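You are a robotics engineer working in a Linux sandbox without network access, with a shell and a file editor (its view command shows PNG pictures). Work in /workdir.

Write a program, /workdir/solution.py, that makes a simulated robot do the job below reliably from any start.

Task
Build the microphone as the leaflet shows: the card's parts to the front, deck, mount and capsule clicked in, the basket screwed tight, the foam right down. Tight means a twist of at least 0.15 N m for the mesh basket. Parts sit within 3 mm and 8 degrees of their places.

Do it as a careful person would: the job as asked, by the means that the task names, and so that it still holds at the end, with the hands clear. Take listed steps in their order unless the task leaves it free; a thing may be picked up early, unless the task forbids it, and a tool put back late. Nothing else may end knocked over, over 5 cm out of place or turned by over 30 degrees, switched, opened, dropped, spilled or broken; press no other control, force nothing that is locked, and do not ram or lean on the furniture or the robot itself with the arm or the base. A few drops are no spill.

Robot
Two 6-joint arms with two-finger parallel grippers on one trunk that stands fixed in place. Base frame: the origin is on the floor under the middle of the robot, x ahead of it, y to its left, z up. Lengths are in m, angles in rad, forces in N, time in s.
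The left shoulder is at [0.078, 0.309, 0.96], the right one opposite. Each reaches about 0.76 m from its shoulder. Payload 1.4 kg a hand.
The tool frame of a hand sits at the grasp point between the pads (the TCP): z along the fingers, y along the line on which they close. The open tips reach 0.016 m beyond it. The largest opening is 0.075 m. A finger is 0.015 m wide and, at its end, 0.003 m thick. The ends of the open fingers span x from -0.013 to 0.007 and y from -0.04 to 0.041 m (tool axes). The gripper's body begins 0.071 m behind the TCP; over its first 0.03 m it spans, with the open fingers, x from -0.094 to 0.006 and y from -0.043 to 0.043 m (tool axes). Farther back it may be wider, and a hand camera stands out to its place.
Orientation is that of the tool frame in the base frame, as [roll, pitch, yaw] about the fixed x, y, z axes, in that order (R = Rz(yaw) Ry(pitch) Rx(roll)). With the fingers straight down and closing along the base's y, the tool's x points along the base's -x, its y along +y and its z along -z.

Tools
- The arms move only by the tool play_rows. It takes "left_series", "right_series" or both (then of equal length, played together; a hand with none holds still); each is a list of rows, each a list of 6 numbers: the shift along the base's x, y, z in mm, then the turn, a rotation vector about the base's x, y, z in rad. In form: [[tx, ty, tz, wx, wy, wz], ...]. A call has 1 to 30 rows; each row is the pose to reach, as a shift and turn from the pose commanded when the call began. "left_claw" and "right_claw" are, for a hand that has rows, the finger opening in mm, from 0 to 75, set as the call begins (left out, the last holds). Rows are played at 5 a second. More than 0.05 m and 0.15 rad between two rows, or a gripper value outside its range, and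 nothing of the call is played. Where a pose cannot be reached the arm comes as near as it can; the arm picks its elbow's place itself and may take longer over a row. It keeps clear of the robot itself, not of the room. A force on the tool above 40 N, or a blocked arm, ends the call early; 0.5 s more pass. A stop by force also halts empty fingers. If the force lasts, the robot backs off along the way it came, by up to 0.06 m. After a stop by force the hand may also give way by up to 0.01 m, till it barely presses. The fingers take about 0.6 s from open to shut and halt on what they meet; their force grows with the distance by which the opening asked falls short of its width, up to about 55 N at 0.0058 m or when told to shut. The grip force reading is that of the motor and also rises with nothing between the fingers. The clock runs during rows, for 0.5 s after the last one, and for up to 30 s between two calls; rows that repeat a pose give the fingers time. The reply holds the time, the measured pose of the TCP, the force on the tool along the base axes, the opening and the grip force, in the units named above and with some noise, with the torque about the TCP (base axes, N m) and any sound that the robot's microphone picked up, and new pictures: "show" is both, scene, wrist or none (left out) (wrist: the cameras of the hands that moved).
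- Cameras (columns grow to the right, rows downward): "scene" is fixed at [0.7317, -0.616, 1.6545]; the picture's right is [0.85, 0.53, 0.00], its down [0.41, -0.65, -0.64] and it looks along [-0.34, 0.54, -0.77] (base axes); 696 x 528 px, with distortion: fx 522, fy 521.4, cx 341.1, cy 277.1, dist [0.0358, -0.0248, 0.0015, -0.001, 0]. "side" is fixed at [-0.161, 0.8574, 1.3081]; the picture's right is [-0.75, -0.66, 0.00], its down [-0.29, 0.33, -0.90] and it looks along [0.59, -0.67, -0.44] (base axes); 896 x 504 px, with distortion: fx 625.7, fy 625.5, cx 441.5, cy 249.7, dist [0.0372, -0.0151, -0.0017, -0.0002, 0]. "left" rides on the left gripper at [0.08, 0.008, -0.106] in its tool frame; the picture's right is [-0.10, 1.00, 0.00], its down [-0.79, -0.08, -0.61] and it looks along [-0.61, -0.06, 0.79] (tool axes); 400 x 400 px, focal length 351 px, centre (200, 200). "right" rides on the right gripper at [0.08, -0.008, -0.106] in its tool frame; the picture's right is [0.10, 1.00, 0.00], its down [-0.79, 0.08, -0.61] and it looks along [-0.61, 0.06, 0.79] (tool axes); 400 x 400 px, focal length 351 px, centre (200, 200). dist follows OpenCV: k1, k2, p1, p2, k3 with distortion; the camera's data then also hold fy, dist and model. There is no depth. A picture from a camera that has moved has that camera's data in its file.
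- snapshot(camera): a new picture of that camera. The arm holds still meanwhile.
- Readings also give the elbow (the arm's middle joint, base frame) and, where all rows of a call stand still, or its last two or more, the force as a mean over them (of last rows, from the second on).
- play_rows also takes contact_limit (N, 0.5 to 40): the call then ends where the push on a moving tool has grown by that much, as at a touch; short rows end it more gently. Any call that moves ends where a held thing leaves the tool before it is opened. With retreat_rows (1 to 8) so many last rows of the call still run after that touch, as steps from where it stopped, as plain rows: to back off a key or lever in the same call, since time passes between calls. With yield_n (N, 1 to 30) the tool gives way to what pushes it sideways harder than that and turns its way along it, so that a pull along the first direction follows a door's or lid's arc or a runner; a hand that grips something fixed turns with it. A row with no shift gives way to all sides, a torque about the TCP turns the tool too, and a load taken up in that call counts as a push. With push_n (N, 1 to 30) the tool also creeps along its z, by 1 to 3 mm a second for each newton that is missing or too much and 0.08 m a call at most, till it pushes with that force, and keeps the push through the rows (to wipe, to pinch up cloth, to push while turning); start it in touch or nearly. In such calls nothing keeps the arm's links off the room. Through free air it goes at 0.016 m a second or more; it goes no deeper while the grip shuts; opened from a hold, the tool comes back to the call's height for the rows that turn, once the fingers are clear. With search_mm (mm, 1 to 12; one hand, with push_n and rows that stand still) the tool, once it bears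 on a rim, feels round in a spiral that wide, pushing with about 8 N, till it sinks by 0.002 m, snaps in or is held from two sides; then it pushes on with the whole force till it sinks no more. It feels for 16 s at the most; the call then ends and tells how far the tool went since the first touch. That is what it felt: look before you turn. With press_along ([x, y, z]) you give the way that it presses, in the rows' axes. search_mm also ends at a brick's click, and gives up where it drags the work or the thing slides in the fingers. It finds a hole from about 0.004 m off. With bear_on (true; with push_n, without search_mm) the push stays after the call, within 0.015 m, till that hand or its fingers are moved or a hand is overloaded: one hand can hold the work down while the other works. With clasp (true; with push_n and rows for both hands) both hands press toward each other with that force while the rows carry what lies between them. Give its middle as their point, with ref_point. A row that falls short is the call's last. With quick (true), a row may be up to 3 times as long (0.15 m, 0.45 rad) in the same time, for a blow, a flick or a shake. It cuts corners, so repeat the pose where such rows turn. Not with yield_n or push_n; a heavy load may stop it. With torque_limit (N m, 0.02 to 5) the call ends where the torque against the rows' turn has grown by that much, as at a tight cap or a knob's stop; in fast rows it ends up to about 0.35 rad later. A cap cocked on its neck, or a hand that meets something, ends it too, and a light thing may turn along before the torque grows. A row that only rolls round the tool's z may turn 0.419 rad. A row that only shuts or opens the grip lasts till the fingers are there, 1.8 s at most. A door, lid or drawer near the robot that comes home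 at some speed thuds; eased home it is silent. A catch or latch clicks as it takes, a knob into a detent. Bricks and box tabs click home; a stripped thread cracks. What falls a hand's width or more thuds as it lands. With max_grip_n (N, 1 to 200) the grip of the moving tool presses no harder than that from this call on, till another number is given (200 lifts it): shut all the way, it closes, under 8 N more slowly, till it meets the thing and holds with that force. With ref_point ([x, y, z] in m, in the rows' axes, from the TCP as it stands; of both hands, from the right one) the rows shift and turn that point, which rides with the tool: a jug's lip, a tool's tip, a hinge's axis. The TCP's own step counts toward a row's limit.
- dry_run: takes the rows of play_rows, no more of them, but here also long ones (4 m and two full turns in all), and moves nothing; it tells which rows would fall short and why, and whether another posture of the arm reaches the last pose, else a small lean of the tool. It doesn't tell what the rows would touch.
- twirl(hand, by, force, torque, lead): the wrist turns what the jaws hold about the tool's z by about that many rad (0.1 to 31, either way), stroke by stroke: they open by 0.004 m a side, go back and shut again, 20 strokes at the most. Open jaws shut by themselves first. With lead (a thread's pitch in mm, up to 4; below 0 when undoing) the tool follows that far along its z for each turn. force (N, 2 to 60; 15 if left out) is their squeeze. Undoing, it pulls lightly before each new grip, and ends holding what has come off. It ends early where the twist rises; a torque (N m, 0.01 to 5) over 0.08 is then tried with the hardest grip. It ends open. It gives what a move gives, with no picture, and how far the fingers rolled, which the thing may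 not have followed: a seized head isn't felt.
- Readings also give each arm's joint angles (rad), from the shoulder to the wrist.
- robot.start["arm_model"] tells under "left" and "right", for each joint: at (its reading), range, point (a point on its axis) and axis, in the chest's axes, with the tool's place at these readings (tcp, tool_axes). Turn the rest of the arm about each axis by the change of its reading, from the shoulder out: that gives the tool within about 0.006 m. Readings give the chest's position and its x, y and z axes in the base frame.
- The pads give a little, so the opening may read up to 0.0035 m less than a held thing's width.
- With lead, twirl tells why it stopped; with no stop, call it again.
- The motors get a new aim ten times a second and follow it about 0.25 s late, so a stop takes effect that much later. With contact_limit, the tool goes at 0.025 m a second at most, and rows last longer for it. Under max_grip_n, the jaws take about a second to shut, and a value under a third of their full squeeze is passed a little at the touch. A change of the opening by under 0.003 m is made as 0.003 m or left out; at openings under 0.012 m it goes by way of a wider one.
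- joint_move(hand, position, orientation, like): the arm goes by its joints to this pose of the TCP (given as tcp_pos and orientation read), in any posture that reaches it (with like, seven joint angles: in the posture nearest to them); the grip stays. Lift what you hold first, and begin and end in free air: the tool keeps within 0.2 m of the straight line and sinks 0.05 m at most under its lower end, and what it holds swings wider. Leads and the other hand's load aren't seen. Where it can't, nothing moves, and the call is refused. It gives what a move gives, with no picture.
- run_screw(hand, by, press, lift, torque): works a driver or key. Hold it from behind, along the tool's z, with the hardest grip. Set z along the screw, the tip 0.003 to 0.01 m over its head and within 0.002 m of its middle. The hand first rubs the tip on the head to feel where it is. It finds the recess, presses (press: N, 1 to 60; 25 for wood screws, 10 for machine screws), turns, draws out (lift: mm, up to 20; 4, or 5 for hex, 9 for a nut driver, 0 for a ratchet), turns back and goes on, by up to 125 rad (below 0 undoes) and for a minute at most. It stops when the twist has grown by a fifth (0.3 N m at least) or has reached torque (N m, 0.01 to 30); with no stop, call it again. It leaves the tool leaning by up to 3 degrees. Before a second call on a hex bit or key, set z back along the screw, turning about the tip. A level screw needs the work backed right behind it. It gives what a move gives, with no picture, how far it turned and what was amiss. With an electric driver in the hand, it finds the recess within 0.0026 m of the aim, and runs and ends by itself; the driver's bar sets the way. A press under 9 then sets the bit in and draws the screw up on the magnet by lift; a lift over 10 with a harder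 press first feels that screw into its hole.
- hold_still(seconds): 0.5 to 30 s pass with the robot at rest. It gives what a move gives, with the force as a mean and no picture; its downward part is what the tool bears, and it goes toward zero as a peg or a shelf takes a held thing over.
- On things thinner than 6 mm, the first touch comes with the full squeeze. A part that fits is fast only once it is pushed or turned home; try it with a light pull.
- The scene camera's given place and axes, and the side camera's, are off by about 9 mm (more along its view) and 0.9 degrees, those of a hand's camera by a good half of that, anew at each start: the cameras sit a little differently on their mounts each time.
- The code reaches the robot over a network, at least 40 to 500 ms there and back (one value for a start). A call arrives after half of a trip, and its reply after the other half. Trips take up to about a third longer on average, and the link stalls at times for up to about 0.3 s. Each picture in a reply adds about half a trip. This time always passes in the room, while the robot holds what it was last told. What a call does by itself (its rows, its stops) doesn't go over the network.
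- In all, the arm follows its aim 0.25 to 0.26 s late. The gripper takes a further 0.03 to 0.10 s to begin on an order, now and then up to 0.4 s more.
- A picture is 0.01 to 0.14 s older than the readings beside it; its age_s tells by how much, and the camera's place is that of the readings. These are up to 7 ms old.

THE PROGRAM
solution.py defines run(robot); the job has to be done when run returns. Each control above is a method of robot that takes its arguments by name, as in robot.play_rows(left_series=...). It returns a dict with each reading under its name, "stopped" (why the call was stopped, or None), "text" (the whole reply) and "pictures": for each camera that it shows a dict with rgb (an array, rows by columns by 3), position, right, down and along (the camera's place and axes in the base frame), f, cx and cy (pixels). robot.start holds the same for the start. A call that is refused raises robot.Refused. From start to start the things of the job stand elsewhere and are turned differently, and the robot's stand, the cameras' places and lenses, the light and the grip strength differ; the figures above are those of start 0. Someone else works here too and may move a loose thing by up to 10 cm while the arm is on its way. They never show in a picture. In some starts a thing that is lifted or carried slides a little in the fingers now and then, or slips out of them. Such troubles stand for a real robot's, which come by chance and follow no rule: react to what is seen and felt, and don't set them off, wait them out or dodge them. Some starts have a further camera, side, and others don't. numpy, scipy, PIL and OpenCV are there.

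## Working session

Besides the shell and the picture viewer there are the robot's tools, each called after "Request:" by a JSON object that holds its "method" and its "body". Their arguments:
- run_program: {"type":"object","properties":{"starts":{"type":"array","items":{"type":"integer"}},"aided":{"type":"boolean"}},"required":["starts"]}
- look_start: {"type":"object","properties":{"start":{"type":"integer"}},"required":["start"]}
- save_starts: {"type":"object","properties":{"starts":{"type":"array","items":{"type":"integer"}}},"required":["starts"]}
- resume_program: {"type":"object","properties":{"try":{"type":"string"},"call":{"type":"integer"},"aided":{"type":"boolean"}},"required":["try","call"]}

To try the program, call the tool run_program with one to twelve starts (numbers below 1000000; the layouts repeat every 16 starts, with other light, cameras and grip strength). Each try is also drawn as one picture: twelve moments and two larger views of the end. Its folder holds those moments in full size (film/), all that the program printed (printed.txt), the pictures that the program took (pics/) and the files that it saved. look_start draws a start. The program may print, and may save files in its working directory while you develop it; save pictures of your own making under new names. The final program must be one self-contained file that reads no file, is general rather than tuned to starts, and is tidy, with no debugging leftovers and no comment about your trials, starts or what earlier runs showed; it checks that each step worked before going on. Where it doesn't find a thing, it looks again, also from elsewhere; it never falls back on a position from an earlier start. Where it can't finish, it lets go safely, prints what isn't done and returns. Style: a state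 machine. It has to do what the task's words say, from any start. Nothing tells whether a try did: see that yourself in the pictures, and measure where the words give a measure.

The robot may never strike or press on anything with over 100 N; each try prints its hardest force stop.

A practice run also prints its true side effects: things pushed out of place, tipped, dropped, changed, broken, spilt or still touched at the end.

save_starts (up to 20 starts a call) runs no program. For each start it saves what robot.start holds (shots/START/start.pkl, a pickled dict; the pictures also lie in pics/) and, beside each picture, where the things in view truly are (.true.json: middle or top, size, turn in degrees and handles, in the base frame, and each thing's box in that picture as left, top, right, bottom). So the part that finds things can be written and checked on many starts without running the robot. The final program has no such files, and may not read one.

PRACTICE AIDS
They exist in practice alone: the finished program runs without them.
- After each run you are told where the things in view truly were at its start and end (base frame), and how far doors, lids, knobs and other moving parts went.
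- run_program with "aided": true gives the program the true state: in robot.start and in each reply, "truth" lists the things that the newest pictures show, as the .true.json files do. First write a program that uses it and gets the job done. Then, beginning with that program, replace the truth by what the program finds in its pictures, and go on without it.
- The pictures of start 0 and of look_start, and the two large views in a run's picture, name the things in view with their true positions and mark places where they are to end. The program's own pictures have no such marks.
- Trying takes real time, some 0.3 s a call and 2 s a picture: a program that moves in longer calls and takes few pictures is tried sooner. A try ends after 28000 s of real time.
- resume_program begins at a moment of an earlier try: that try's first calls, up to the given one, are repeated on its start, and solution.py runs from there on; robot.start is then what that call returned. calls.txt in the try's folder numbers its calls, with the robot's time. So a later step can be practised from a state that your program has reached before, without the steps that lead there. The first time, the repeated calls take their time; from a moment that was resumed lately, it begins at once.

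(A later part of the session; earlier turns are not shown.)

```bash
cd /workdir && cat src/m1_geom.py src/m2_arm.py src/m3_plan.py
```

```text
import itertools

import cv2
import numpy as np
from scipy.sparse.csgraph import dijkstra
from scipy.spatial import ConvexHull

# ----------------------------------------------------------------------------- rigid motions

X, Y, Z = np.eye(3)
ORIGIN = np.zeros(3)


def norm(v):
    return np.linalg.norm(v, axis=-1)


def unit(v):
    v = np.asarray(v, float)
    return v / np.maximum(norm(v), 1e-12)[..., None]


def rotation(vector):
    """Rotation matrices for rotation vectors."""
    v = np.asarray(vector, float)
    angle = np.maximum(norm(v), 1e-12)[..., None, None]
    cross = np.zeros(v.shape + (3,))
    cross[..., 2, 1], cross[..., 0, 2], cross[..., 1, 0] = v[..., 0], v[..., 1], v[..., 2]
    cross = (cross - np.swapaxes(cross, -1, -2)) / angle
    return np.eye(3) + np.sin(angle) * cross + (1 - np.cos(angle)) * (cross @ cross)


def rotation_vector(R):
    """Rotation vectors for rotation matrices that turn by less than half a turn."""
    v = np.stack([R[..., 2, 1] - R[..., 1, 2], R[..., 0, 2] - R[..., 2, 0], R[..., 1, 0] - R[..., 0, 1]], -1) / 2
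    cos = (R[..., 0, 0] + R[..., 1, 1] + R[..., 2, 2] - 1) / 2
    return unit(v) * np.arctan2(norm(v), cos)[..., None]


def about(axis, angle):
    return rotation(np.asarray(angle, float)[..., None] * axis)


def frame(position=ORIGIN, R=np.eye(3)):
    """Poses as 4 x 4 matrices."""
    position = np.asarray(position, float)
    T = np.zeros(np.broadcast_shapes(position.shape[:-1], R.shape[:-2]) + (4, 4))
    T[..., :3, :3], T[..., :3, 3], T[..., 3, 3] = R, position, 1
    return T


def turned(axis, angle):
    return frame(ORIGIN, about(axis, angle))


def small_motion(x):
    """The pose for a shift x[:3] and a rotation vector x[3:]."""
    return frame(x[..., :3], rotation(x[..., 3:6]))


def inverse(T):
    R = np.swapaxes(T[..., :3, :3], -1, -2)
    return frame(-(R @ T[..., :3, 3:])[..., 0], R)


def rigid(T):
    """T without the rounding errors that long chains of poses gather."""
    u, _, v = np.linalg.svd(T[:3, :3])
    return frame(T[:3, 3], u @ v)


def transform(T, points):
    return np.asarray(points, float) @ np.swapaxes(T[..., :3, :3], -1, -2) + (
        T[..., None, :3, 3] if np.ndim(points) > 1 else T[..., :3, 3])


def nudged(T, x):
    """T shifted by x[:3] and turned by x[3:] about its own origin, both in the outer axes."""
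    return frame(T[..., :3, 3] + x[..., :3], rotation(x[..., 3:]) @ T[..., :3, :3])


def difference(A, B):
    """The nudge that takes B to A."""
    turn = A[..., :3, :3] @ np.swapaxes(B[..., :3, :3], -1, -2)
    return np.concatenate([A[..., :3, 3] - B[..., :3, 3], rotation_vector(turn)], -1)


def shifted(T, shift):
    return frame(T[..., :3, 3] + shift, T[..., :3, :3])


def wrapped(angle, period=2 * np.pi):
    return (angle + period / 2) % period - period / 2


def heading(v):
    return np.arctan2(v[..., 1], v[..., 0])


def grid(*axes):
    """All combinations of the values on the axes, one flat array for each axis."""
    return [a.ravel() for a in np.meshgrid(*axes, indexing="ij")]


# ----------------------------------------------------------------------------- kinematics

HANDS = ("left", "right")
SHOULDER = {"left": np.array([0.06, 0.3, 0.96]), "right": np.array([0.06, -0.3, 0.96])}
JOINT_SIGN = {"left": np.array([-1., 1, 1, 1, -1, -1]), "right": np.ones(6)}
SHOULDER_REACH, UPPER_ARM, WRIST_LINK = 0.02, 0.264, 0.074
FOREARM = np.array([0.245, 0, 0.06])
WRIST_TO_TCP = np.array([0.044, 0, 0.1663])
FINGERS_DOWN = np.diag([-1., 1, -1])
JOINT_LOW = np.array([-2.3, -1.4, 0.42, -1.47, -1.35, -1.99])
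JOINT_HIGH = np.array([2.3, 1.95, 2.92, 1.47, 1.35, 1.99])


def chain(q):
    """Tool pose, joint places and joint axes in the shoulder's frame."""
    q = np.asarray(q, float)
    R1 = about(Z, q[..., 0])
    pitch = np.cumsum(q[..., 1:4], -1) - np.array([0, 0.5, 1]) * np.pi
    R2, R3, R4 = np.moveaxis(R1[..., None, :, :] @ about(Y, pitch), -3, 0)
    p2 = R1[..., 0] * SHOULDER_REACH
    p3 = p2 + R2[..., 2] * UPPER_ARM
    p4 = p3 + R3 @ FOREARM
    p5 = p4 - R4[..., 2] * WRIST_LINK
    R = R4 @ about(X, -q[..., 4]) @ about(Z, -q[..., 5]) @ FINGERS_DOWN
    places = np.stack([0 * p2, p2, p3, p4, p5, p5], -2)
    axes = np.stack([R1[..., 2], R1[..., 1], R1[..., 1], R1[..., 1], -R4[..., 0], R[..., 2]], -2)
    return frame(p5 + R @ WRIST_TO_TCP, R), places, axes


def jacobian(q, point=ORIGIN):
    """Shift of a point of the tool, and its turn, for each joint's turn."""
    tool, places, axes = chain(q)
    lever = (tool[..., :3, 3] + tool[..., :3, :3] @ point)[..., None, :] - places
    return np.swapaxes(np.concatenate([np.cross(axes, lever), axes], -1), -1, -2)


def solve_joints(T):
    """Joint angles for tool poses in the shoulder's frame; NaN where the arm is too short."""
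    wrist = T[..., :3, 3] - T[..., :3, :3] @ WRIST_TO_TCP
    q1 = heading(wrist)
    M = about(Z, -q1) @ T[..., :3, :3] @ FINGERS_DOWN
    q5 = np.arcsin(np.clip(M[..., 1, 2], -1, 1))
    q6 = np.arctan2(-M[..., 1, 0], M[..., 1, 1])
    pitch = np.arctan2(M[..., 0, 2], M[..., 2, 2])
    out = norm(wrist[..., :2]) - SHOULDER_REACH + WRIST_LINK * np.sin(pitch)
    up = wrist[..., 2] + WRIST_LINK * np.cos(pitch)
    forearm = norm(FOREARM)
    cos = (out ** 2 + up ** 2 - UPPER_ARM ** 2 - forearm ** 2) / (2 * UPPER_ARM * forearm)
    bend = np.where(np.abs(cos) < 1, np.arccos(np.clip(cos, -1, 1)), np.nan)
    q2 = np.arctan2(out, up) - np.arctan2(forearm * np.sin(bend), UPPER_ARM + forearm * np.cos(bend))
    q3 = bend + np.arctan2(FOREARM[2], FOREARM[0])
    return np.stack([q1, q2, q3, pitch + np.pi - q2 - q3, q5, q6], -1)


def tool_axes(azimuth, tilt, roll=0.0):
    """Fingers tilted from straight down toward the azimuth, then rolled about themselves."""
    return about(Z, azimuth) @ about(Y, -np.asarray(tilt)) @ FINGERS_DOWN @ about(Z, roll)


# ----------------------------------------------------------------------------- the arms

STIFFNESS = np.array([80., 80, 80, 10, 10, 10])
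FRICTION_LAG = np.array([[7., 22, 14, 20, 18, 17], [7, 32, 20, 23, 18, 17]]) * 1e-3
JOINT_JERK = np.array([1., 2, 2, 2.5, 2.5, 2.5]) * 1e-3
JOINT_SETS = np.array(list(itertools.product((0., 1.), repeat=6)))[1:]
HAND_MASS_CENTRE = np.array([-0.03, 0, -0.1])
WIDE_OPEN = 0.075

# What the readings leave out: joint offsets, the shoulder's and the camera's seats, and sag.
ARM_ERROR_MEAN = np.r_[np.zeros(10), -0.008, np.zeros(7), 0.028, 0.0, 0.125, 0.15, 0.15]
ARM_ERROR_SPREAD = np.r_[0.02, 0.02, 0.02, 0.045, 0.035, 0.035, [0.006] * 3, 0.006, 0.01, 0.002,
                         [0.005] * 3, [0.008] * 3, 0.02, 0.015, 0.05, 0.04, 0.03]


class Trouble(Exception):
    """A step did not work out."""


class Unknown:
    """A Gaussian belief about some numbers, with the best guess in value."""

    def __init__(self, spread, mean=0.0):
        self.root = np.diag(spread)
        self.mean = np.zeros(len(spread)) + mean
        self.value = self.mean.copy()


def bent_joints(motors, errors):
    """True joint angles for motor angles, given the arm's errors."""
    tool, places, axes = chain(motors)
    levers = transform(tool, HAND_MASS_CENTRE)[..., None, :] - places
    load = (axes * np.cross(levers, -Z)).sum(-1)
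    return motors + errors[..., :6] + load * np.insert(errors[..., 18:], 0, 0, -1)


class Arm:
    """One arm: its readings, its last command and the calibration that links them to the room."""

    def __init__(self, hand, reply):
        self.hand = hand
        self.errors = Unknown(ARM_ERROR_SPREAD, ARM_ERROR_MEAN)
        self.trim = np.eye(4)
        self.lag = FRICTION_LAG
        self.read(reply)
        self.command = self.motors
        picture = reply["pictures"][hand]
        camera = frame(picture["position"], np.array([picture[k] for k in ("right", "down", "along")]).T)
        self.mount = inverse(self.nominal_pose(self.motors)) @ camera
        self.held, self.grip, self.burden = None, np.eye(4), 0.0

    def _read_motors(self, reply):
        q = np.array(reply[self.hand + "_joint angles"])[[0, 1, 3, 4, 5, 6]]
        q = (q - [0, 0, 0, 0, np.pi / 2, 0]) * JOINT_SIGN[self.hand]
        roll, pitch, yaw = reply[self.hand + "_orientation"]
        pose = frame(reply[self.hand + "_tcp_pos"], about(Z, yaw) @ about(Y, pitch) @ about(X, roll))
        weight = np.array([7., 7, 7, 1, 1, 1])
        A = np.vstack([jacobian(q) * weight[:, None], np.eye(6)])
        b = np.r_[difference(pose, self.nominal_pose(q)) * weight, np.zeros(6)]
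        return q + np.linalg.lstsq(A, b, rcond=None)[0]

    def read(self, reply):
        self.motors = self._read_motors(reply)
        self.opening = reply[self.hand + "_grip_width"]
        self.force = np.array(reply[self.hand + "_contact_force"])
        self.torque = np.array(reply[self.hand + "_wrist_torque"])

    def nominal_pose(self, motors):
        return shifted(chain(motors)[0], SHOULDER[self.hand])

    def base(self, errors=None):
        errors = self.errors.value if errors is None else errors
        return shifted(small_motion(errors[..., 6:12]), SHOULDER[self.hand])

    def camera_seat(self, errors=None):
        errors = self.errors.value if errors is None else errors
        return self.mount @ small_motion(errors[..., 12:18])

    def joints(self):
        return bent_joints(self.motors, self.errors.value)

    def pose(self, q=None):
        return self.base() @ chain(self.joints() if q is None else q)[0] @ self.trim

    def motors_for(self, q):
        motors = q - self.errors.value[:6]
        return motors - (bent_joints(motors, self.errors.value) - q)

    def solve(self, poses):
        """True joint angles for tool poses, and how far they stay within the joints' ranges."""
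        q = solve_joints(inverse(self.base()) @ poses @ inverse(self.trim))
        motors = q - self.errors.value[:6]
        room = np.minimum(motors - JOINT_LOW, JOINT_HIGH - motors).min(-1)
        return np.nan_to_num(q), np.nan_to_num(room, nan=-1.0)


class Rig:
    """Both arms, driven in joint space through the robot's pose rows."""

    def __init__(self, robot):
        self.robot = robot
        self.reply = robot.start
        self.arms = {hand: Arm(hand, robot.start) for hand in HANDS}

    def other(self, arm):
        return next(a for a in self.arms.values() if a is not arm)

    def call(self, control, **arguments):
        self.reply = getattr(self.robot, control)(**arguments)
        for arm in self.arms.values():
            arm.read(self.reply)
        return self.reply

    def synchronise(self, arm):
        """Make the robot's idea of the commanded pose the same as this program's."""
        motors = np.clip(arm.motors, JOINT_LOW - 0.04, JOINT_HIGH + 0.04)
        T = arm.nominal_pose(motors)
        angles = [np.arctan2(T[2, 1], T[2, 2]), -np.arcsin(T[2, 0]), np.arctan2(T[1, 0], T[0, 0])]
        self.call("joint_move", hand=arm.hand, position=T[:3, 3].tolist(), orientation=[float(a) for a in angles],
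                  like=list(self.reply[arm.hand + "_joint angles"]))
        arm.command = motors

    def play(self, arm, commands, **options):
        """Play motor commands, one for each row. Returns why the robot stopped early, or None."""
        commands = np.clip(commands, JOINT_LOW - 0.04, JOINT_HIGH + 0.04)
        rows = [arm.command]
        for command in commands:
            step = difference(arm.nominal_pose(command), arm.nominal_pose(rows[-1]))
            parts = 1 + int(max(norm(step[:3]) / 0.042, norm(step[3:]) / 0.13))
            rows.extend(np.linspace(rows[-1], command, parts + 1)[1:])
        for first in range(1, len(rows), 30):
            batch = np.array(rows[first:first + 30])
            series = difference(arm.nominal_pose(batch), arm.nominal_pose(arm.command)) * [1e3, 1e3, 1e3, 1, 1, 1]
            reply = self.call("play_rows", **{arm.hand + "_series": series.tolist()}, **options)
            arm.command = batch[-1]
            if reply["stopped"] or "out of reach" in reply["text"]:
                arm.command = arm.motors
                return reply["stopped"] or "out of reach"
        return None

    def follow(self, arm, path, push=None, free=True, **options):
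        """Move along true joint angles, leading each joint by what its friction and its load hold back.

        push is a force and torque on the tool's surroundings, for each row, that is kept up at the end.
        After a free move, what the joints fell short by improves the estimate of their friction.
        """
        path = np.asarray(path)
        steps = np.diff([arm.joints(), *path], axis=0)
        way = np.sign(steps) * (np.abs(steps).sum(0) > 0.0015)
        motors = arm.motors_for(path)
        wrench = np.r_[Z * arm.burden, ORIGIN] + (0 if push is None else push)
        strained = motors + np.einsum("...ij,...i->...j", jacobian(path), wrench) / STIFFNESS
        commands = strained + np.where(way > 0, arm.lag[0], arm.lag[1]) * way
        stopped = self.play(arm, [*commands, commands[-1], commands[-1], strained[-1]], **options)
        if free and push is None and not stopped and not arm.burden:
            short = np.clip((motors[-1] - arm.motors) * way[-1], -0.01, 0.01)
            arm.lag = np.clip(arm.lag + 0.7 * short * [way[-1] > 0, way[-1] < 0], -0.005, 0.055)
        return stopped

    def glide(self, arm, goal, step=0.01, **options):
        """Move the tool to a pose in a straight line."""
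        start = arm.pose()
        change = difference(goal, start)
        rows = 2 + int((norm(change[:3]) + 0.1 * norm(change[3:])) / step)
        t = np.linspace(0, 1, rows + 1)[1:, None]
        path, room = arm.solve(nudged(start, change * (1.5 * t - 0.5 * t ** 3)))
        if room.min() < -0.03:
            raise Trouble("a pose is out of reach")
        return self.follow(arm, path, **options)

    def settle(self, arm, goal, point=ORIGIN, tolerance=0.0005, tries=8, upright=0.7):
        """Bring a point of the tool to its place by small steps of as few joints as will do."""
        weight = np.array([1, 1, upright, 0.03, 0.03, 0.03])
        for _ in range(tries):
            error = difference(goal @ frame(point), arm.pose() @ frame(point)) * weight
            J = jacobian(arm.joints(), point) * weight[:, None]
            used = J * JOINT_SETS[:, None]
            steps = np.linalg.solve(np.swapaxes(used, 1, 2) @ used + 1e-5 * np.eye(6), (error @ used)[..., None])[..., 0]
            left = np.hypot(norm(steps @ J.T - error), norm(JOINT_SETS * norm(J.T) * JOINT_JERK))
            if norm(error) < max(tolerance, left.min()):
                break
            self.follow(arm, [arm.joints() + steps[left.argmin()]])
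        return norm(difference(goal @ frame(point), arm.pose() @ frame(point))[:3])

    def relax(self, arm):
        """Take the strain out of the joints."""
        arm.burden = 0.0
        self.play(arm, np.linspace(arm.command, arm.motors, 5)[1:])

    def grip(self, arm, opening, force=200, rows=1):
        options = {arm.hand + "_claw": float(np.clip(opening, 0, WIDE_OPEN) * 1e3), "max_grip_n": force}
        return self.play(arm, [arm.command] * rows, **options)

    def photograph(self, *arms):
        """New pictures from these arms' cameras."""
        rows = {arm.hand + "_series": [[0.0] * 6] for arm in arms}
        return self.call("play_rows", show="wrist", **rows)["pictures"]


# ----------------------------------------------------------------------------- keeping clear

TABLE, MAT = 0.76, 0.769
FINGER_TIP, FINGER_FRONT = 0.0162, 0.0068
FINGER_LEVELS = np.array([16.2, 12, 8, 3.5, -1, -5.5, -10, -16, -24, -36, -51, -66]) / 1e3


class Block:
    """A box, or a cylinder about its z axis, that is in the way."""

    def __init__(self, pose, half, round_=False):
        self.pose, self.half, self.round = pose, np.asarray(half, float), round_

    def moved(self, pose):
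        return Block(pose @ self.pose, self.half, self.round)

    def top(self):
        return self.pose[2, 3] + np.abs(self.pose[2, :3]) @ self.half

    def skin(self):
        """Points on the block's edges and sides."""
        if self.round:
            angle = np.linspace(0, 2 * np.pi, 6 + int(self.half[0] / 0.003), endpoint=False)
            ring = np.c_[np.cos(angle), np.sin(angle)]
        else:
            ring = np.array(list(itertools.product((-1, 0, 1), repeat=2)))
        levels = np.linspace(-1, 1, 2 + int(self.half[2] / 0.015))
        return transform(self.pose, np.array([(*point, z) for point in ring for z in levels]) * self.half)

    def distance(self, points):
        local = np.abs((points - self.pose[:3, 3]) @ self.pose[:3, :3])
        if self.round:
            beyond = np.stack([norm(local[..., :2]), local[..., 2]], -1) - self.half[1:]
        else:
            beyond = local - self.half
        return norm(np.maximum(beyond, 0)) + np.minimum(beyond.max(-1), 0)


def box_between(low, high, pose=np.eye(4)):
    low, high = np.array(low), np.array(high)
    return Block(pose @ frame((low + high) / 2), (high - low) / 2)


ROBOT_STAND = [box_between((-0.15, -0.45, 0), (0.13, 0.45, 0.91)), Block(frame((0, 0, 1)), (0.06, 0.06, 1), True)]
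TABLE_TOP = box_between((0.2, -1, 0), (1.2, 1, TABLE))


def finger_back(z):
    return -0.0067 - 0.695 * (FINGER_TIP - z)


def finger_thickness(z):
    return np.interp(z, [-0.064, -0.0097, FINGER_TIP], [0.0295, 0.007, 0.0025])


def finger_balls(opening):
    """Points on the edges and faces of both fingers, as balls of no size in the tool frame."""
    balls = []
    for z, side in itertools.product(FINGER_LEVELS, (-1, 1)):
        inner, outer = side * opening / 2, side * (opening / 2 + finger_thickness(z))
        balls += [(x, inner, z, 0) for x in np.linspace(finger_back(z), FINGER_FRONT, 3 if z > -0.02 else 5)]
        balls += [(FINGER_FRONT, outer, z, 0), (finger_back(z), (inner + outer) / 2, z, 0)]
    return np.array(balls)


def hand_balls(arm):
    """Balls that cover the gripper's body and its camera, in the tool frame."""
    camera = transform(arm.mount, [0, 0, -0.011])
    balls = [(x, y, -0.087, 0.018) for x in (-0.08, -0.055, -0.03, -0.006) for y in (-0.04, -0.013, 0.013, 0.04)]
    balls += [(-0.044, 0, z, 0.042) for z in (-0.12, -0.15)] + [(*camera, 0.032)]
    balls += [(*point, 0.017) for point in np.linspace([-0.005, 0, -0.15], camera, 4)[:-1]]
    return np.array(balls)


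def placed_balls(arm, q, balls):
    """Centres and radii of the given tool-frame balls, followed by those that cover the arm's links."""
    tool, places, _ = chain(q)
    links = [places[..., a, None, :] + (places[..., b, None, :] - places[..., a, None, :]) * t[:, None]
             for a, b, t in ((1, 2, np.linspace(0.3, 1, 4)), (2, 3, np.linspace(0.2, 1, 5)), (3, 4, np.ones(1)))]
    centres = np.concatenate([transform(tool, balls[:, :3]), *links], -2)
    return transform(arm.base(), centres), np.r_[balls[:, 3], [0.05] * 7, [0.043] * 3]


class Space:
    """The room as one arm meets it, with a given finger opening and load."""

    def __init__(self, arm, blocks, other=None, opening=None, load=None):
        self.arm, self.blocks = arm, blocks
        self.balls = np.vstack([finger_balls(arm.opening if opening is None else opening), hand_balls(arm)]
                               + ([] if load is None else [load]))
        self.other = other

    def clearance(self, q):
        q = np.asarray(q)
        if q.ndim > 1 and len(q) > 1000:
            return np.concatenate([self.clearance(part) for part in np.array_split(q, 1 + len(q) // 1000)])
        centres, radii = placed_balls(self.arm, q, self.balls)
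        gap = np.full(q.shape[:-1], 0.05)
        for group in (radii == 0, radii > 0):
            points = centres[..., group, :]
            middle = points.mean(-2)
            reach = norm(points - middle[..., None, :]).max(-1) + radii[group].max()
            for block in self.blocks:
                near = block.distance(middle) - reach < gap
                gap[near] = np.minimum(gap[near], (block.distance(points[near]) - radii[group]).min(-1))
        outer = centres[..., :-10, :]
        for block in ROBOT_STAND:
            gap = np.minimum(gap, (block.distance(outer) - radii[:-10]).min(-1))
        own = norm(outer[..., ::4, None, :] - centres[..., None, -10:-3, :]) - radii[:-10:4, None] - radii[-10:-3]
        gap = np.minimum(gap, own.min((-1, -2)) + 0.01)
        if self.other is not None:
            coarse = (radii > 0) | (np.arange(len(radii)) % 4 == 0)
            a, b = centres[..., coarse, :], self.other[0]
            apart = np.sqrt(np.maximum((a * a).sum(-1)[..., None] + (b * b).sum(-1) - 2 * a @ b.T, 0))
            gap = np.minimum(gap, (apart - radii[coarse, None] - self.other[1]).min((-1, -2)) - 0.012)
        return gap

    def is_free(self, a, b, margin):
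        """Whether the straight joint path keeps the margin, which may be less close to its ends."""
        t = np.linspace(0, 1, 3 + int(travel(a, b) / 0.014))
        gaps = self.clearance(a + (b - a) * t[:, None])
        along = t * travel(a, b)
        needed = np.minimum(margin, np.minimum(gaps[0] + 0.2 * along, gaps[-1] + 0.2 * along[::-1]) - 0.002)
        return bool(np.all(gaps >= needed))

    def exits(self, q):
        """Joint angles with the hand raised or drawn back from where it is at q."""
        pose = self.arm.pose(q)
        ways = np.array([Z, -pose[:3, 2], unit(Z - pose[:3, 2]), unit(Z - X)])
        exits, room = self.arm.solve(shifted(pose, np.vstack([ways * distance for distance in (0.03, 0.07, 0.12)])))
        return exits[room > 0.02]

    def route(self, start, goal, margin=0.025):
        """Corners of a free joint path from start to goal, or None."""
        if self.is_free(start, goal, margin):
            return [start, goal]
        random = np.random.default_rng(0)
        spread = random.uniform(0.08, 0.45, (400, 1))
        vias = start + (goal - start) * random.uniform(0, 1, (400, 1)) + random.normal(size=(400, 6)) * spread
        vias += np.array([0, -0.35, 0, 0.1, 0, 0]) * random.uniform(0, 5, (400, 1)) * spread
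        vias = np.clip(vias, JOINT_LOW + 0.08, JOINT_HIGH - 0.08)
        vias = vias[self.clearance(vias) > margin + 0.003]
        vias = vias[np.argsort(travel(start, vias) + travel(vias, goal))]
        nodes = np.vstack([start, goal, self.exits(start), self.exits(goal), vias[:15], vias[15::12]])
        lengths = travel(nodes[:, None], nodes[None]) + 0.04
        tried = set()
        while len(tried) < 400:
            before = dijkstra(lengths, indices=0, return_predecessors=True)[1]
            if before[1] < 0:
                break
            path = [1]
            while path[-1]:
                path.append(before[path[-1]])
            for a, b in zip(path[1:], path):
                if (a, b) not in tried and not self.is_free(nodes[a], nodes[b], margin):
                    lengths[a, b] = lengths[b, a] = np.inf
                tried.add((a, b))
                if np.isinf(lengths[a, b]):
                    break
            else:
                return list(nodes[path[::-1]])
        return self.route(start, goal, margin / 2) if margin > 0.015 else None


def travel(a, b):
    """Roughly how far the hand goes between two sets of joint angles."""
    return norm((np.asarray(b) - a) * [0.5, 0.5, 0.42, 0.26, 0.2, 0.13])


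def sampled(corners, step):
    """A joint path cut into rows, slower at both ends."""
    lengths = np.r_[0, np.cumsum([travel(a, b) for a, b in zip(corners, corners[1:])])]
    t = np.linspace(0, 1, 3 + int(1.3 * lengths[-1] / step))[1:]
    along = (0.4 * t + 0.6 * t * t * (3 - 2 * t)) * lengths[-1]
    return np.stack([np.interp(along, lengths, column) for column in np.transpose(corners)], -1)


def camera_poses(arm, target, distances, pixel, count=1500):
    """Reachable joint angles at which the hand's camera has the target at that pixel, and the lines of sight."""
    random = np.random.default_rng(1)
    azimuth = heading(target - SHOULDER[arm.hand]) + random.uniform(-1.2, 1.2, count)
    axes = tool_axes(azimuth, random.uniform(-0.5, 1.6, count), random.uniform(-1.5, 1.5, count))
    seat = arm.camera_seat()
    ray = seat[:3, :3] @ unit([*((np.array(pixel) - 200) / 351), 1])
    spot = seat[:3, 3] + ray * random.uniform(*distances, (count, 1))
    q, room = arm.solve(frame(target - (axes @ spot[..., None])[..., 0], axes))
    return q[room > 0.05], (axes @ ray)[room > 0.05]
```

```bash
cd /workdir && cat src/m4_shapes.py src/m5_vision.py
```

```text
# ----------------------------------------------------------------------------- shapes

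# Colours as log(red/green), log(blue/green), log(brightness) and local contrast, taken against
# the mat's colour: their middle and their spread.
MAT_COLOUR = np.array([116., 93, 97])
COLOURS = {
    "any": None,
    "mat": ((0, 0, 0.03, 0.01), (0.06, 0.07, 0.25, 0.03)),
    "wood": ((0.15, -0.37, 0.2, 0.12), (0.1, 0.12, 0.45, 0.1)),
    "table": ((0.39, -0.36, -0.05, 0.02), (0.11, 0.11, 0.32, 0.04)),
    "finger": ((0.1, -0.12, -0.8, 0.03), (0.12, 0.12, 0.4, 0.05)),
    "black": ((0.12, -0.02, -0.9, 0.05), (0.15, 0.1, 0.65, 0.1)),
    "hole": ((0.05, 0, -1.7, 0.08), (0.2, 0.15, 0.6, 0.1)),
    "green": ((-0.55, -0.53, -0.25, 0.04), (0.27, 0.15, 0.4, 0.06)),
    "blue": ((-0.4, 0.58, -0.3, 0.03), (0.18, 0.2, 0.4, 0.05)),
    "orange": ((0.57, -0.97, -0.1, 0.07), (0.14, 0.27, 0.35, 0.07)),
    "red": ((0.9, -0.07, -0.2, 0.02), (0.35, 0.1, 0.5, 0.04)),
    "label": ((0.85, -0.08, 0, 0.11), (0.5, 0.12, 0.45, 0.07)),
    "brass": ((0.36, -0.8, -0.35, 0.1), (0.24, 0.4, 0.45, 0.09)),
    "steel": ((0.13, -0.11, -0.2, 0.11), (0.2, 0.13, 0.55, 0.1)),
    "mesh": ((0.15, -0.09, -0.4, 0.2), (0.2, 0.12, 0.55, 0.12)),
    "white": ((0.07, -0.1, 0.3, 0.12), (0.13, 0.14, 0.4, 0.08)),
    "yellow": ((0.19, -1.0, -0.2, 0.12), (0.14, 0.35, 0.4, 0.08)),
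}
MATERIALS = list(COLOURS)


class Solid:
    """A convex solid, kept as its planes and as points along its edges."""

    def __init__(self, material, corners, spacing=0.0015):
        corners = np.unique(np.round(corners, 7), axis=0)
        hull = ConvexHull(corners)
        self.material = MATERIALS.index(material)
        self.corners = corners
        self.centre = (corners.min(0) + corners.max(0)) / 2
        self.radius = norm(corners - self.centre).max()
        self.planes = hull.equations[np.unique(np.round(hull.equations * [1, 1, 1, 30], 3), True, axis=0)[1]]
        face, side = np.nonzero(hull.neighbors > np.arange(len(hull.neighbors))[:, None])
        normals = np.stack([hull.equations[face, :3], hull.equations[hull.neighbors[face, side], :3]], 1)
        a, b = (corners[hull.simplices[face, (side + k) % 3]] for k in (1, 2))
        counts = np.ceil(norm(b - a) / spacing).astype(int) * (norm(normals[:, 0] - normals[:, 1]) > 0.01)
        edge = np.repeat(np.arange(len(a)), counts)
        share = (np.arange(len(edge)) - (np.cumsum(counts) - counts)[edge] + 0.5) / counts[edge]
        self.points = a[edge] + (b - a)[edge] * share[:, None]
        self.tangents, self.normals = unit(b - a)[edge], normals[edge]
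        self.sharp = (self.normals[:, 0] * self.normals[:, 1]).sum(1) < 0.85

    def outline(self, eye):
        """Points and directions of the edges that show from the eye."""
        facing = (self.normals * (eye - self.points)[:, None]).sum(2) > 0
        shown = (facing[:, 0] != facing[:, 1]) | (facing[:, 0] & self.sharp)
        return self.points[shown], self.tangents[shown]

    def hit(self, eye, rays):
        """How far along each ray the solid begins, and its normal there."""
        rate = rays @ self.planes[:, :3].T
        reach = -(self.planes[:, :3] @ eye + self.planes[:, 3]) / np.where(np.abs(rate) < 1e-9, 1e-9, rate)
        entering = np.where(rate < 0, reach, -np.inf)
        enter, leave = entering.max(1), np.where(rate < 0, np.inf, reach).min(1)
        return np.where((enter < leave) & (enter > 0), enter, np.inf), self.planes[entering.argmax(1), :3]


class Shape:
    """The solids that a thing is drawn with, and a ball round them all."""

    def __init__(self, *solids):
        self.solids = solids
        self.corners = np.vstack([solid.corners for solid in solids])
        self.centre = (self.corners.min(0) + self.corners.max(0)) / 2
        self.radius = norm(self.corners - self.centre).max()


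def cuboid(material, x, y, z, spacing=0.0015):
    """A box between the given limits in mm; a single number stands for its negative and itself."""
    limits = [(-a, a) if np.isscalar(a) else a for a in (x, y, z)]
    return Solid(material, np.array(list(itertools.product(*limits))) / 1e3, spacing)


def lathed(material, profile, pose=np.eye(4), sides=40):
    """The solid that a profile of (radius, height) in mm sweeps about the z axis of a pose."""
    angle = np.arange(sides) * 2 * np.pi / sides
    rings = [np.c_[r * np.cos(angle), r * np.sin(angle), np.full(sides, z)] for r, z in profile]
    return Solid(material, transform(pose, np.vstack(rings) / 1e3))


def drum(material, radius, low, high, pose=np.eye(4), sides=40):
    return lathed(material, [(radius, low), (radius, high)], pose, sides)


def finger_shape(side):
    """One finger with its pad in the plane y = 0."""
    def section(z):
        return [(FINGER_FRONT, 0, z), (FINGER_FRONT, side * finger_thickness(z), z),
                (finger_back(z), 0, z), (finger_back(z), side * 0.002, z)]
    return Shape(*(Solid("finger", section(a) + section(b)) for a, b in ((FINGER_TIP, -0.0097), (-0.0097, -0.064))))


FINGERS = {side: finger_shape(side) for side in (-1, 1)}
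MAT_HALF = np.array([0.094, 0.274])
MAT_GRID = np.array([0.047, 0.04893])
BOARD = Shape(cuboid("mat", 93.6, 273.9, (-1, 0), 0.006), cuboid("wood", 100, 280, (-9, -0.05), 0.3))
RACK_PLACE, HOLDER_PLACE = np.array([-0.045, 0.13, 0]), np.array([-0.045, -0.13, 0])
RACK = Shape(cuboid("wood", 6.6, 21, (0, 9.4)),
             *(cuboid("wood", (1.2 * a, 6.6 * a), (13.5 * b, 21 * b), (9.4, 24.4)) for a in (-1, 1) for b in (-1, 1)))
HOLDER = Shape(cuboid("wood", 9, 12, (0, 11.6)))

# A part's frame sits in the middle of its bottom, with z up and its front toward -y.
FOOT = Shape(drum("black", 56, 0, 11.5, sides=64), drum("steel", 9, 11.5, 27),
             lathed("steel", [(12.5, 27), (21, 38), (23, 44), (23, 47)]), drum("steel", 20.3, 47, 53),
             *(cuboid("brass", (13.5 * a, 18.4 * a), 4.4, (53, 127.6)) for a in (-1, 1)),
             cuboid("label", 19.7, (-47.5, -26.3), (10.5, 11.6)))
CARD = Shape(cuboid("green", 16, 1.2, (0, 66)), cuboid("steel", 9, (-12.4, -1.2), (6, 22)),
             *(drum(material, 3.6, 26.3, 41.6, frame((x, -0.0047, 0)), 16)
               for material, x in (("yellow", -0.006), ("blue", 0.006))))
TUBE = Shape(drum("blue", 22.9, 0, 79.7), drum("any", 20.8, -0.05, 1), drum("any", 20.8, 78.7, 79.75))
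DECK = Shape(drum("black", 20.3, 0, 6), drum("steel", 22.8, 6, 15.2), drum("brass", 19.6, 15.2, 21.6),
             drum("black", 11.4, 20.6, 21.63), cuboid("hole", 8.4, 5.9, (20.6, 21.66)))
MOUNT = Shape(Solid("orange", np.array([(a * (8 - cut), b * (5.5 - cut), z) for a in (-1, 1) for b in (-1, 1)
                                        for cut, z in ((1.2, 0), (0, 2), (0, 29))]) / 1e3),
              cuboid("any", 4.3, 1.7, (28, 29.05)))
CAPSULE = Shape(drum("brass", 16, -4.8, 4.8, frame((0, 0, 0.0273), about(X, np.pi / 2))),
                cuboid("white", 6.9, 4.7, (8.5, 12.6)), cuboid("steel", 4, 1.3, (0, 8.5)))
BASKET = Shape(drum("steel", 22.9, 0, 14), lathed("mesh", [(22.5, 14), (22.5, 60), (20.5, 65), (17, 68), (6, 69.8)]),
               drum("any", 20, -0.05, 1))
FOAM = Shape(lathed("red", [(28.8, 0), (28.8, 50), (26.2, 58.2), (17.4, 63.2)]))


# ----------------------------------------------------------------------------- pictures

LOWEST_ROW = 316
WOBBLE = np.r_[[0.0006] * 3, [0.002] * 3]


class Placed:
    """Something with a shape whose pose follows from unknowns."""

    def __init__(self, place, unknowns=(), shape=None, name=""):
        self.place, self.unknowns, self.shape, self.name = place, list(unknowns), shape, name

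    def pose(self):
        return self.place(*(u.value for u in self.unknowns))

    def linearised(self, columns, size):
        """The pose, and its twist about the room's origin for each standardised unknown in columns."""
        pose, twists = self.pose(), np.zeros((6, size))
        for k, unknown in enumerate(self.unknowns):
            if unknown in columns:
                values = [u.value for u in self.unknowns]
                values[k] = unknown.value + unknown.root.T * 1e-3
                change = difference(self.place(*values), pose) * 1e3
                change[:, :3] += np.cross(pose[:3, 3], change[:, 3:])
                twists[:, columns[unknown]] += change.T
        return pose, twists


def fixed(pose, shape, name=""):
    return Placed(lambda: pose, (), shape, name)


def loose(pose, shape, spread, name="", pivot=ORIGIN):
    """A thing near a pose, free to shift and to turn about its pivot by the spreads, in the room's axes."""
    middle = pose @ frame(pivot)
    return Placed(lambda x: nudged(middle, x) @ frame(-pivot), [Unknown(np.maximum(spread, 1e-6))], shape, name)


class Stance(Placed):
    """Where a hand was when a reply came."""

    def __init__(self, arm):
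        motors = arm.motors

        def place(errors, wobble):
            return arm.base(errors) @ chain(bent_joints(motors, errors))[0] @ small_motion(wobble)

        super().__init__(place, [arm.errors, Unknown(WOBBLE)])
        self.arm, self.opening = arm, arm.opening

    def carrying(self, local, unknowns=(), shape=None, name=""):
        """Something that rides on this hand; local gives its pose in the tool frame."""
        count = len(self.unknowns)
        return Placed(lambda *v: self.place(*v[:count]) @ local(*v[count:]), [*self.unknowns, *unknowns], shape, name)

    def fingers(self):
        return [self.carrying(lambda s=side: frame(Y * s * self.opening / 2), (), FINGERS[side], "finger")
                for side in FINGERS]


class View:
    """A hand camera's picture."""

    def __init__(self, stance, picture, tint):
        self.stance, self.focal = stance, picture["f"]
        self.centre = np.array([picture["cx"], picture["cy"]]) - 0.5
        self.camera = stance.carrying(stance.arm.camera_seat, [stance.arm.errors])
        self.rgb = picture["rgb"]
        self.balance(tint)

    def balance(self, tint):
        """Take colours against the one that the mat has in this camera."""
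        self.image = cv2.GaussianBlur(self.rgb / np.float32(tint), (0, 0), 0.55)
        soft = cv2.GaussianBlur(self.image, (0, 0), 0.6) + np.float32(0.06)
        light = np.log(soft.mean(2))
        contrast = np.sqrt(cv2.blur((light - cv2.blur(light, (7, 7))) ** 2, (5, 5)))
        self.colours = np.dstack([np.log(soft[..., 0] / soft[..., 1]), np.log(soft[..., 2] / soft[..., 1]),
                                  light, contrast])
        self._misfits = {}

    def misfit(self, material):
        """How many spreads, squared, each pixel's hue lies from a material's."""
        if material not in self._misfits:
            middle, spread = np.float32(COLOURS[MATERIALS[material]])[:, :3]
            self._misfits[material] = (((self.colours[..., :3] - middle) / spread) ** 2).sum(2)
        return self._misfits[material]

    def likeness(self, materials, pixels):
        """How well the pixels in each row suit that row's material, from 0 to 1."""
        result = np.ones(pixels.shape[:-1], np.float32)
        for material in set(materials) - {0}:
            rows = materials == material
            result[rows] = 1 / (1 + (read_pixels(self.misfit(material), pixels[rows]) / 7) ** 2)
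        return result

    def project(self, local):
        return local[..., :2] / np.maximum(local[..., 2:], 1e-3) * self.focal + self.centre

    def rays(self, pixels):
        return np.concatenate([(pixels - self.centre) / self.focal, np.ones(pixels.shape[:-1] + (1,))], -1)

    def shows(self, pixels, border=3):
        return (pixels > border).all(-1) & (pixels[..., 0] < 399 - border) & (pixels[..., 1] < LOWEST_ROW)


def read_pixels(image, pixels):
    pixels = pixels.astype(np.float32)
    return cv2.remap(image, pixels[..., 0], pixels[..., 1], cv2.INTER_LINEAR, borderMode=cv2.BORDER_REPLICATE)


def passing(directions, centre, radius):
    """Which rays from the camera pass through a ball."""
    return np.nonzero(centre @ centre - np.maximum(directions @ centre, 0) ** 2 <= radius ** 2)[0]


def cast(rays, scene):
    """Depth, thing number, material and normal at which rays from the camera first meet a scene of (shape, pose)."""
    depth, thing = np.full(len(rays), np.inf), np.full(len(rays), -1)
    material, normal = np.zeros(len(rays), int), np.zeros((len(rays), 3))
    directions = unit(rays)
    for number, (shape, pose) in enumerate(scene):
        R, place = pose[:3, :3], pose[:3, 3]
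        within = passing(directions, R @ shape.centre + place, shape.radius)
        for solid in shape.solids if len(within) else ():
            near = within[passing(directions[within], R @ solid.centre + place, solid.radius)]
            if len(near):
                reach, normals = solid.hit(-place @ R, rays[near] @ R)
                first = reach < depth[near]
                near = near[first]
                depth[near], thing[near], material[near] = reach[first], number, solid.material
                normal[near] = normals[first] @ R.T
    return depth, thing, material, normal


class Traces:
    """Points of one thing in one view, each with the places across its edge where the picture has a like edge."""

    def __init__(self, view, thing, points, across, places, weights):
        self.view, self.thing = view, thing
        self.points, self.across, self.places, self.weights = points, across, places, weights

    def errors(self, local):
        return (self.view.project(local) * self.across).sum(1)[:, None] - self.places

    def support(self, local, width):
        return self.weights * np.exp(-0.5 * (self.errors(local) / width) ** 2)


def strongest_peaks(profiles, offsets, weights, count):
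    """Offsets and weights of the weightiest local maxima in each row of profiles."""
    before, middle, after = profiles[:, :-2], profiles[:, 1:-1], profiles[:, 2:]
    weights = weights[:, 1:-1] * ((middle > before) & (middle >= after))
    places = offsets[1:-1] + (offsets[1] - offsets[0]) / 2 * (before - after) / np.minimum(before + after - 2 * middle, -1e-9)
    best = np.argsort(-weights, 1)[:, :count]
    return np.take_along_axis(places, best, 1), np.take_along_axis(weights, best, 1)


def image_directions(view, local, tangents):
    pixels = view.project(local)
    along = unit(view.project(local + tangents * 1e-4) - pixels)
    return pixels, along, along[:, ::-1] * [-1, 1]


def trace_edges(view, thing, scene, number, reach):
    """Match the visible edges of the scene's thing with this number, up to reach pixels away."""
    shape, pose = scene[number]
    if not len(passing(Z[None], transform(pose, shape.centre), shape.radius + 0.63 * norm(transform(pose, shape.centre)))):
        return None
    solids = shape.solids[:1] if shape is BOARD else shape.solids
    points, tangents = map(np.vstack, zip(*(solid.outline(inverse(pose)[:3, 3]) for solid in solids)))
    local = transform(pose, points)
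    pixels, along, across = image_directions(view, local, tangents @ pose[:3, :3].T)
    keep = np.nonzero(view.shows(pixels) & (local[:, 2] > 0.03))[0]
    if len(keep) < 3:
        return None
    keep = keep[cast(view.rays(pixels[keep]), scene)[0] > local[keep, 2] - 0.0004]
    cells = np.c_[np.round(pixels[keep] / 3), np.round(heading(along[keep]) % np.pi)]
    keep = keep[np.unique(cells, True, axis=0)[1]]
    one, two = (cast(view.rays(pixels[keep] + across[keep] * s), scene) for s in (-1.2, 1.2))
    plain = (one[1] == two[1]) & (one[2] == two[2])
    worth = np.where(plain, 0.4 * (norm(one[3] - two[3]) > 0.5), 1.0) * ((one[1] == number) | (two[1] == number))
    if shape is BOARD:
        worth *= (one[1] == number) & (two[1] == number)
    keep, sides, worth = keep[worth > 0], (one[2][worth > 0], two[2][worth > 0]), worth[worth > 0]
    if len(keep) < 3:
        return None
    pixels, along, across = pixels[keep], along[keep], across[keep]
    step = 0.5 if reach < 10 else 1.0
    offsets = np.arange(-reach, reach + 0.1, step)
    line = pixels[:, None] + across[:, None] * offsets[:, None]

    def strip(shift):
        return sum(read_pixels(view.image, line + (across * shift + along * t)[:, None]) for t in (-1.5, 0, 1.5)) / 3

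    low, high = strip(-0.6), strip(0.6)
    change = norm(high - low)
    strength = change / (norm(high + low) / 2 + 0.5)
    weights = strength ** 2 / (strength ** 2 + 0.05 ** 2) * view.shows(line, 1) * worth[:, None]
    for side, shift in zip(sides, (-2, 2)):
        weights = weights * (0.05 + 0.95 * view.likeness(side, line + across[:, None] * shift))
    places, weights = strongest_peaks(change, offsets, weights, 4)
    return Traces(view, thing, points[keep], across, places + (pixels * across).sum(1)[:, None], weights)


def trace_grid(view, board, scene, number, reach):
    """Match the faint lines that are printed on the mat."""
    lengthwise = [(i * MAT_GRID[0], y, 0, 0, 1, 0) for i in (-1, 0, 1) for y in (np.arange(-10, 10) + 0.5) * MAT_GRID[1] / 2]
    crosswise = [(x, j * MAT_GRID[1], 0, 1, 0, 0) for j in range(-5, 6) for x in (np.arange(-4, 4) + 0.5) * MAT_GRID[0] / 2]
    points, tangents = np.hsplit(np.array(lengthwise + crosswise), 2)
    pose = scene[number][1]
    local = transform(pose, points)
    pixels, along, across = image_directions(view, local, tangents @ pose[:3, :3].T)
    keep = view.shows(pixels, 12) & (local[:, 2] > 0.03) & (local[:, 2] < 0.45)
    keep[keep] = cast(view.rays(pixels[keep]), scene)[1] == number
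    if keep.sum() < 3:
        return None
    pixels, along, across = pixels[keep], along[keep], across[keep]
    offsets = np.arange(-reach - 3, reach + 3.1, 0.5)
    line = pixels[:, None] + across[:, None] * offsets[:, None]
    light = np.array([read_pixels(view.image, line + along[:, None] * t).mean(2) for t in range(-8, 9)])
    even = (light.max((0, 2)) < 1.35 * light.min((0, 2))) & (view.likeness(np.ones(len(line), int), line).min(1) > 0.4)
    profile = np.log(light.mean(0) + 1e-3)
    ridge = profile[:, 4:-4] - np.maximum(profile[:, :-8], profile[:, 8:])
    weights = np.clip(ridge / 0.02, 0, 1) ** 2 * even[:, None]
    places, weights = strongest_peaks(profile[:, 4:-4], offsets[4:-4], weights, 2)
    return Traces(view, board, points[keep], across, places + (pixels * across).sum(1)[:, None], weights)


def scene_in(view, things):
    to_camera = inverse(view.camera.pose())
    return [(thing.shape, to_camera @ thing.pose()) for thing in things]


class Fit:
    """Adjusts unknowns until the edges of things lie on the edges in the pictures.

    sights lists (view, things to match, things that only hide); stages lists how far to look, in pixels.
    """

    def __init__(self, sights, unknowns, stages):
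        self.unknowns = list(dict.fromkeys(unknowns))
        ends = np.cumsum([len(u.mean) for u in self.unknowns])
        self.columns = {u: slice(end - len(u.mean), end) for u, end in zip(self.unknowns, ends)}
        self.z = np.concatenate([np.linalg.solve(u.root, u.value - u.mean) for u in self.unknowns])
        for reach in stages:
            self.traces = []
            for view, matched, hiding in sights:
                scene = scene_in(view, [*matched, *hiding])
                for number, thing in enumerate(matched):
                    self.traces.append(trace_edges(view, thing, scene, number, reach))
                    if thing.shape is BOARD and reach < 7:
                        self.traces.append(trace_grid(view, thing, scene, number, reach))
            self.traces = [t for t in self.traces if t is not None]
            for width in np.maximum(reach * np.array([0.5, 0.35, 0.25, 0.2]), 0.6):
                self._improve(width)

    def equations(self, width):
        """For each trace: its points' weights and errors, and how the errors change with the points and the unknowns."""
        linear = {}
        for trace in self.traces:
            for item in (trace.view.camera, trace.thing):
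                if item not in linear:
                    linear[item] = item.linearised(self.columns, len(self.z))
            (camera, camera_twists), (pose, twists) = linear[trace.view.camera], linear[trace.thing]
            points = transform(pose, trace.points)
            local = transform(inverse(camera), points)
            support = trace.support(local, width)
            total = support.sum(1) + 1e-9
            error = (support * trace.errors(local)).sum(1) / total
            weight = total / (total + 0.15) / (3 * width ** 2)
            weight /= 1 + weight.sum() * width ** 2 / 60
            slope = np.c_[trace.across, -(trace.across * local[:, :2]).sum(1) / local[:, 2]]
            slope = slope * (trace.view.focal / local[:, 2:]) @ camera[:3, :3].T
            yield weight, error, slope, np.c_[slope, np.cross(points, slope)] @ (twists - camera_twists)

    def _improve(self, width):
        self.information, pull = np.eye(len(self.z)), self.z.copy()
        for weight, error, _, rows in self.equations(width):
            self.information += rows.T @ (rows * weight[:, None])
            pull += rows.T @ (weight * error)
        self.z -= np.linalg.solve(self.information, pull)
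        for unknown, columns in self.columns.items():
            unknown.value = unknown.mean + unknown.root @ self.z[columns]

    def agreement(self, thing, view=None):
        """The share of a thing's edge points that found their edge, and their number."""
        found = [t.support(transform(inverse(t.view.camera.pose()) @ thing.pose(), t.points), 1.0).max(1) > 0.12
                 for t in self.traces if t.thing is thing and view in (None, t.view)]
        found = np.concatenate(found + [np.zeros(0)])
        return found.sum() / max(len(found), 1), len(found)

    def learn(self, *unknowns):
        """Let the result be the new belief about these unknowns."""
        covariance = np.linalg.inv(self.information)
        for unknown in unknowns:
            columns = self.columns[unknown]
            unknown.mean = unknown.value.copy()
            unknown.root = unknown.root @ np.linalg.cholesky(covariance[columns, columns])


def find_board(views):
    """A rough pose of the mat, from the ground that has its colour."""
    xs, ys = np.arange(0.15, 0.8, 0.005), np.arange(-0.7, 0.6, 0.005)
    x, y = grid(xs, ys)
    votes = np.zeros(len(x))
    for view in views:
        local = transform(inverse(view.camera.pose()), np.c_[x, y, np.full(len(x), MAT)])
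        pixels = view.project(local)
        seen = np.nonzero(view.shows(pixels) & (local[:, 2] > 0.05) & (local[:, 2] < 0.8))[0]
        seen = seen[cast(view.rays(pixels[seen]), scene_in(view, view.stance.fingers()))[1] < 0]
        mat, table = (view.likeness(np.full(len(seen), MATERIALS.index(name)), pixels[seen, None])[:, 0]
                      for name in ("mat", "table"))
        votes[seen] += 1.0 * (mat > 0.6) - (table > 0.6) - 0.1
    votes = np.float32(votes.reshape(len(xs), len(ys)))
    best = []
    for yaw in np.radians(np.arange(-12, 13, 2)):
        a, b = grid(np.arange(-36, 37) * 0.005, np.arange(-64, 65) * 0.005)
        inside = (np.abs(np.c_[a, b] @ about(Z, yaw)[:2, :2]) < MAT_HALF).all(1)
        score = cv2.filter2D(votes, -1, np.float32(inside.reshape(73, 129)), borderType=cv2.BORDER_CONSTANT)
        best.append((score.max(), yaw, score.argmax()))
    score, yaw, k = max(best)
    return frame((x[k], y[k], MAT), about(Z, yaw)), score
```

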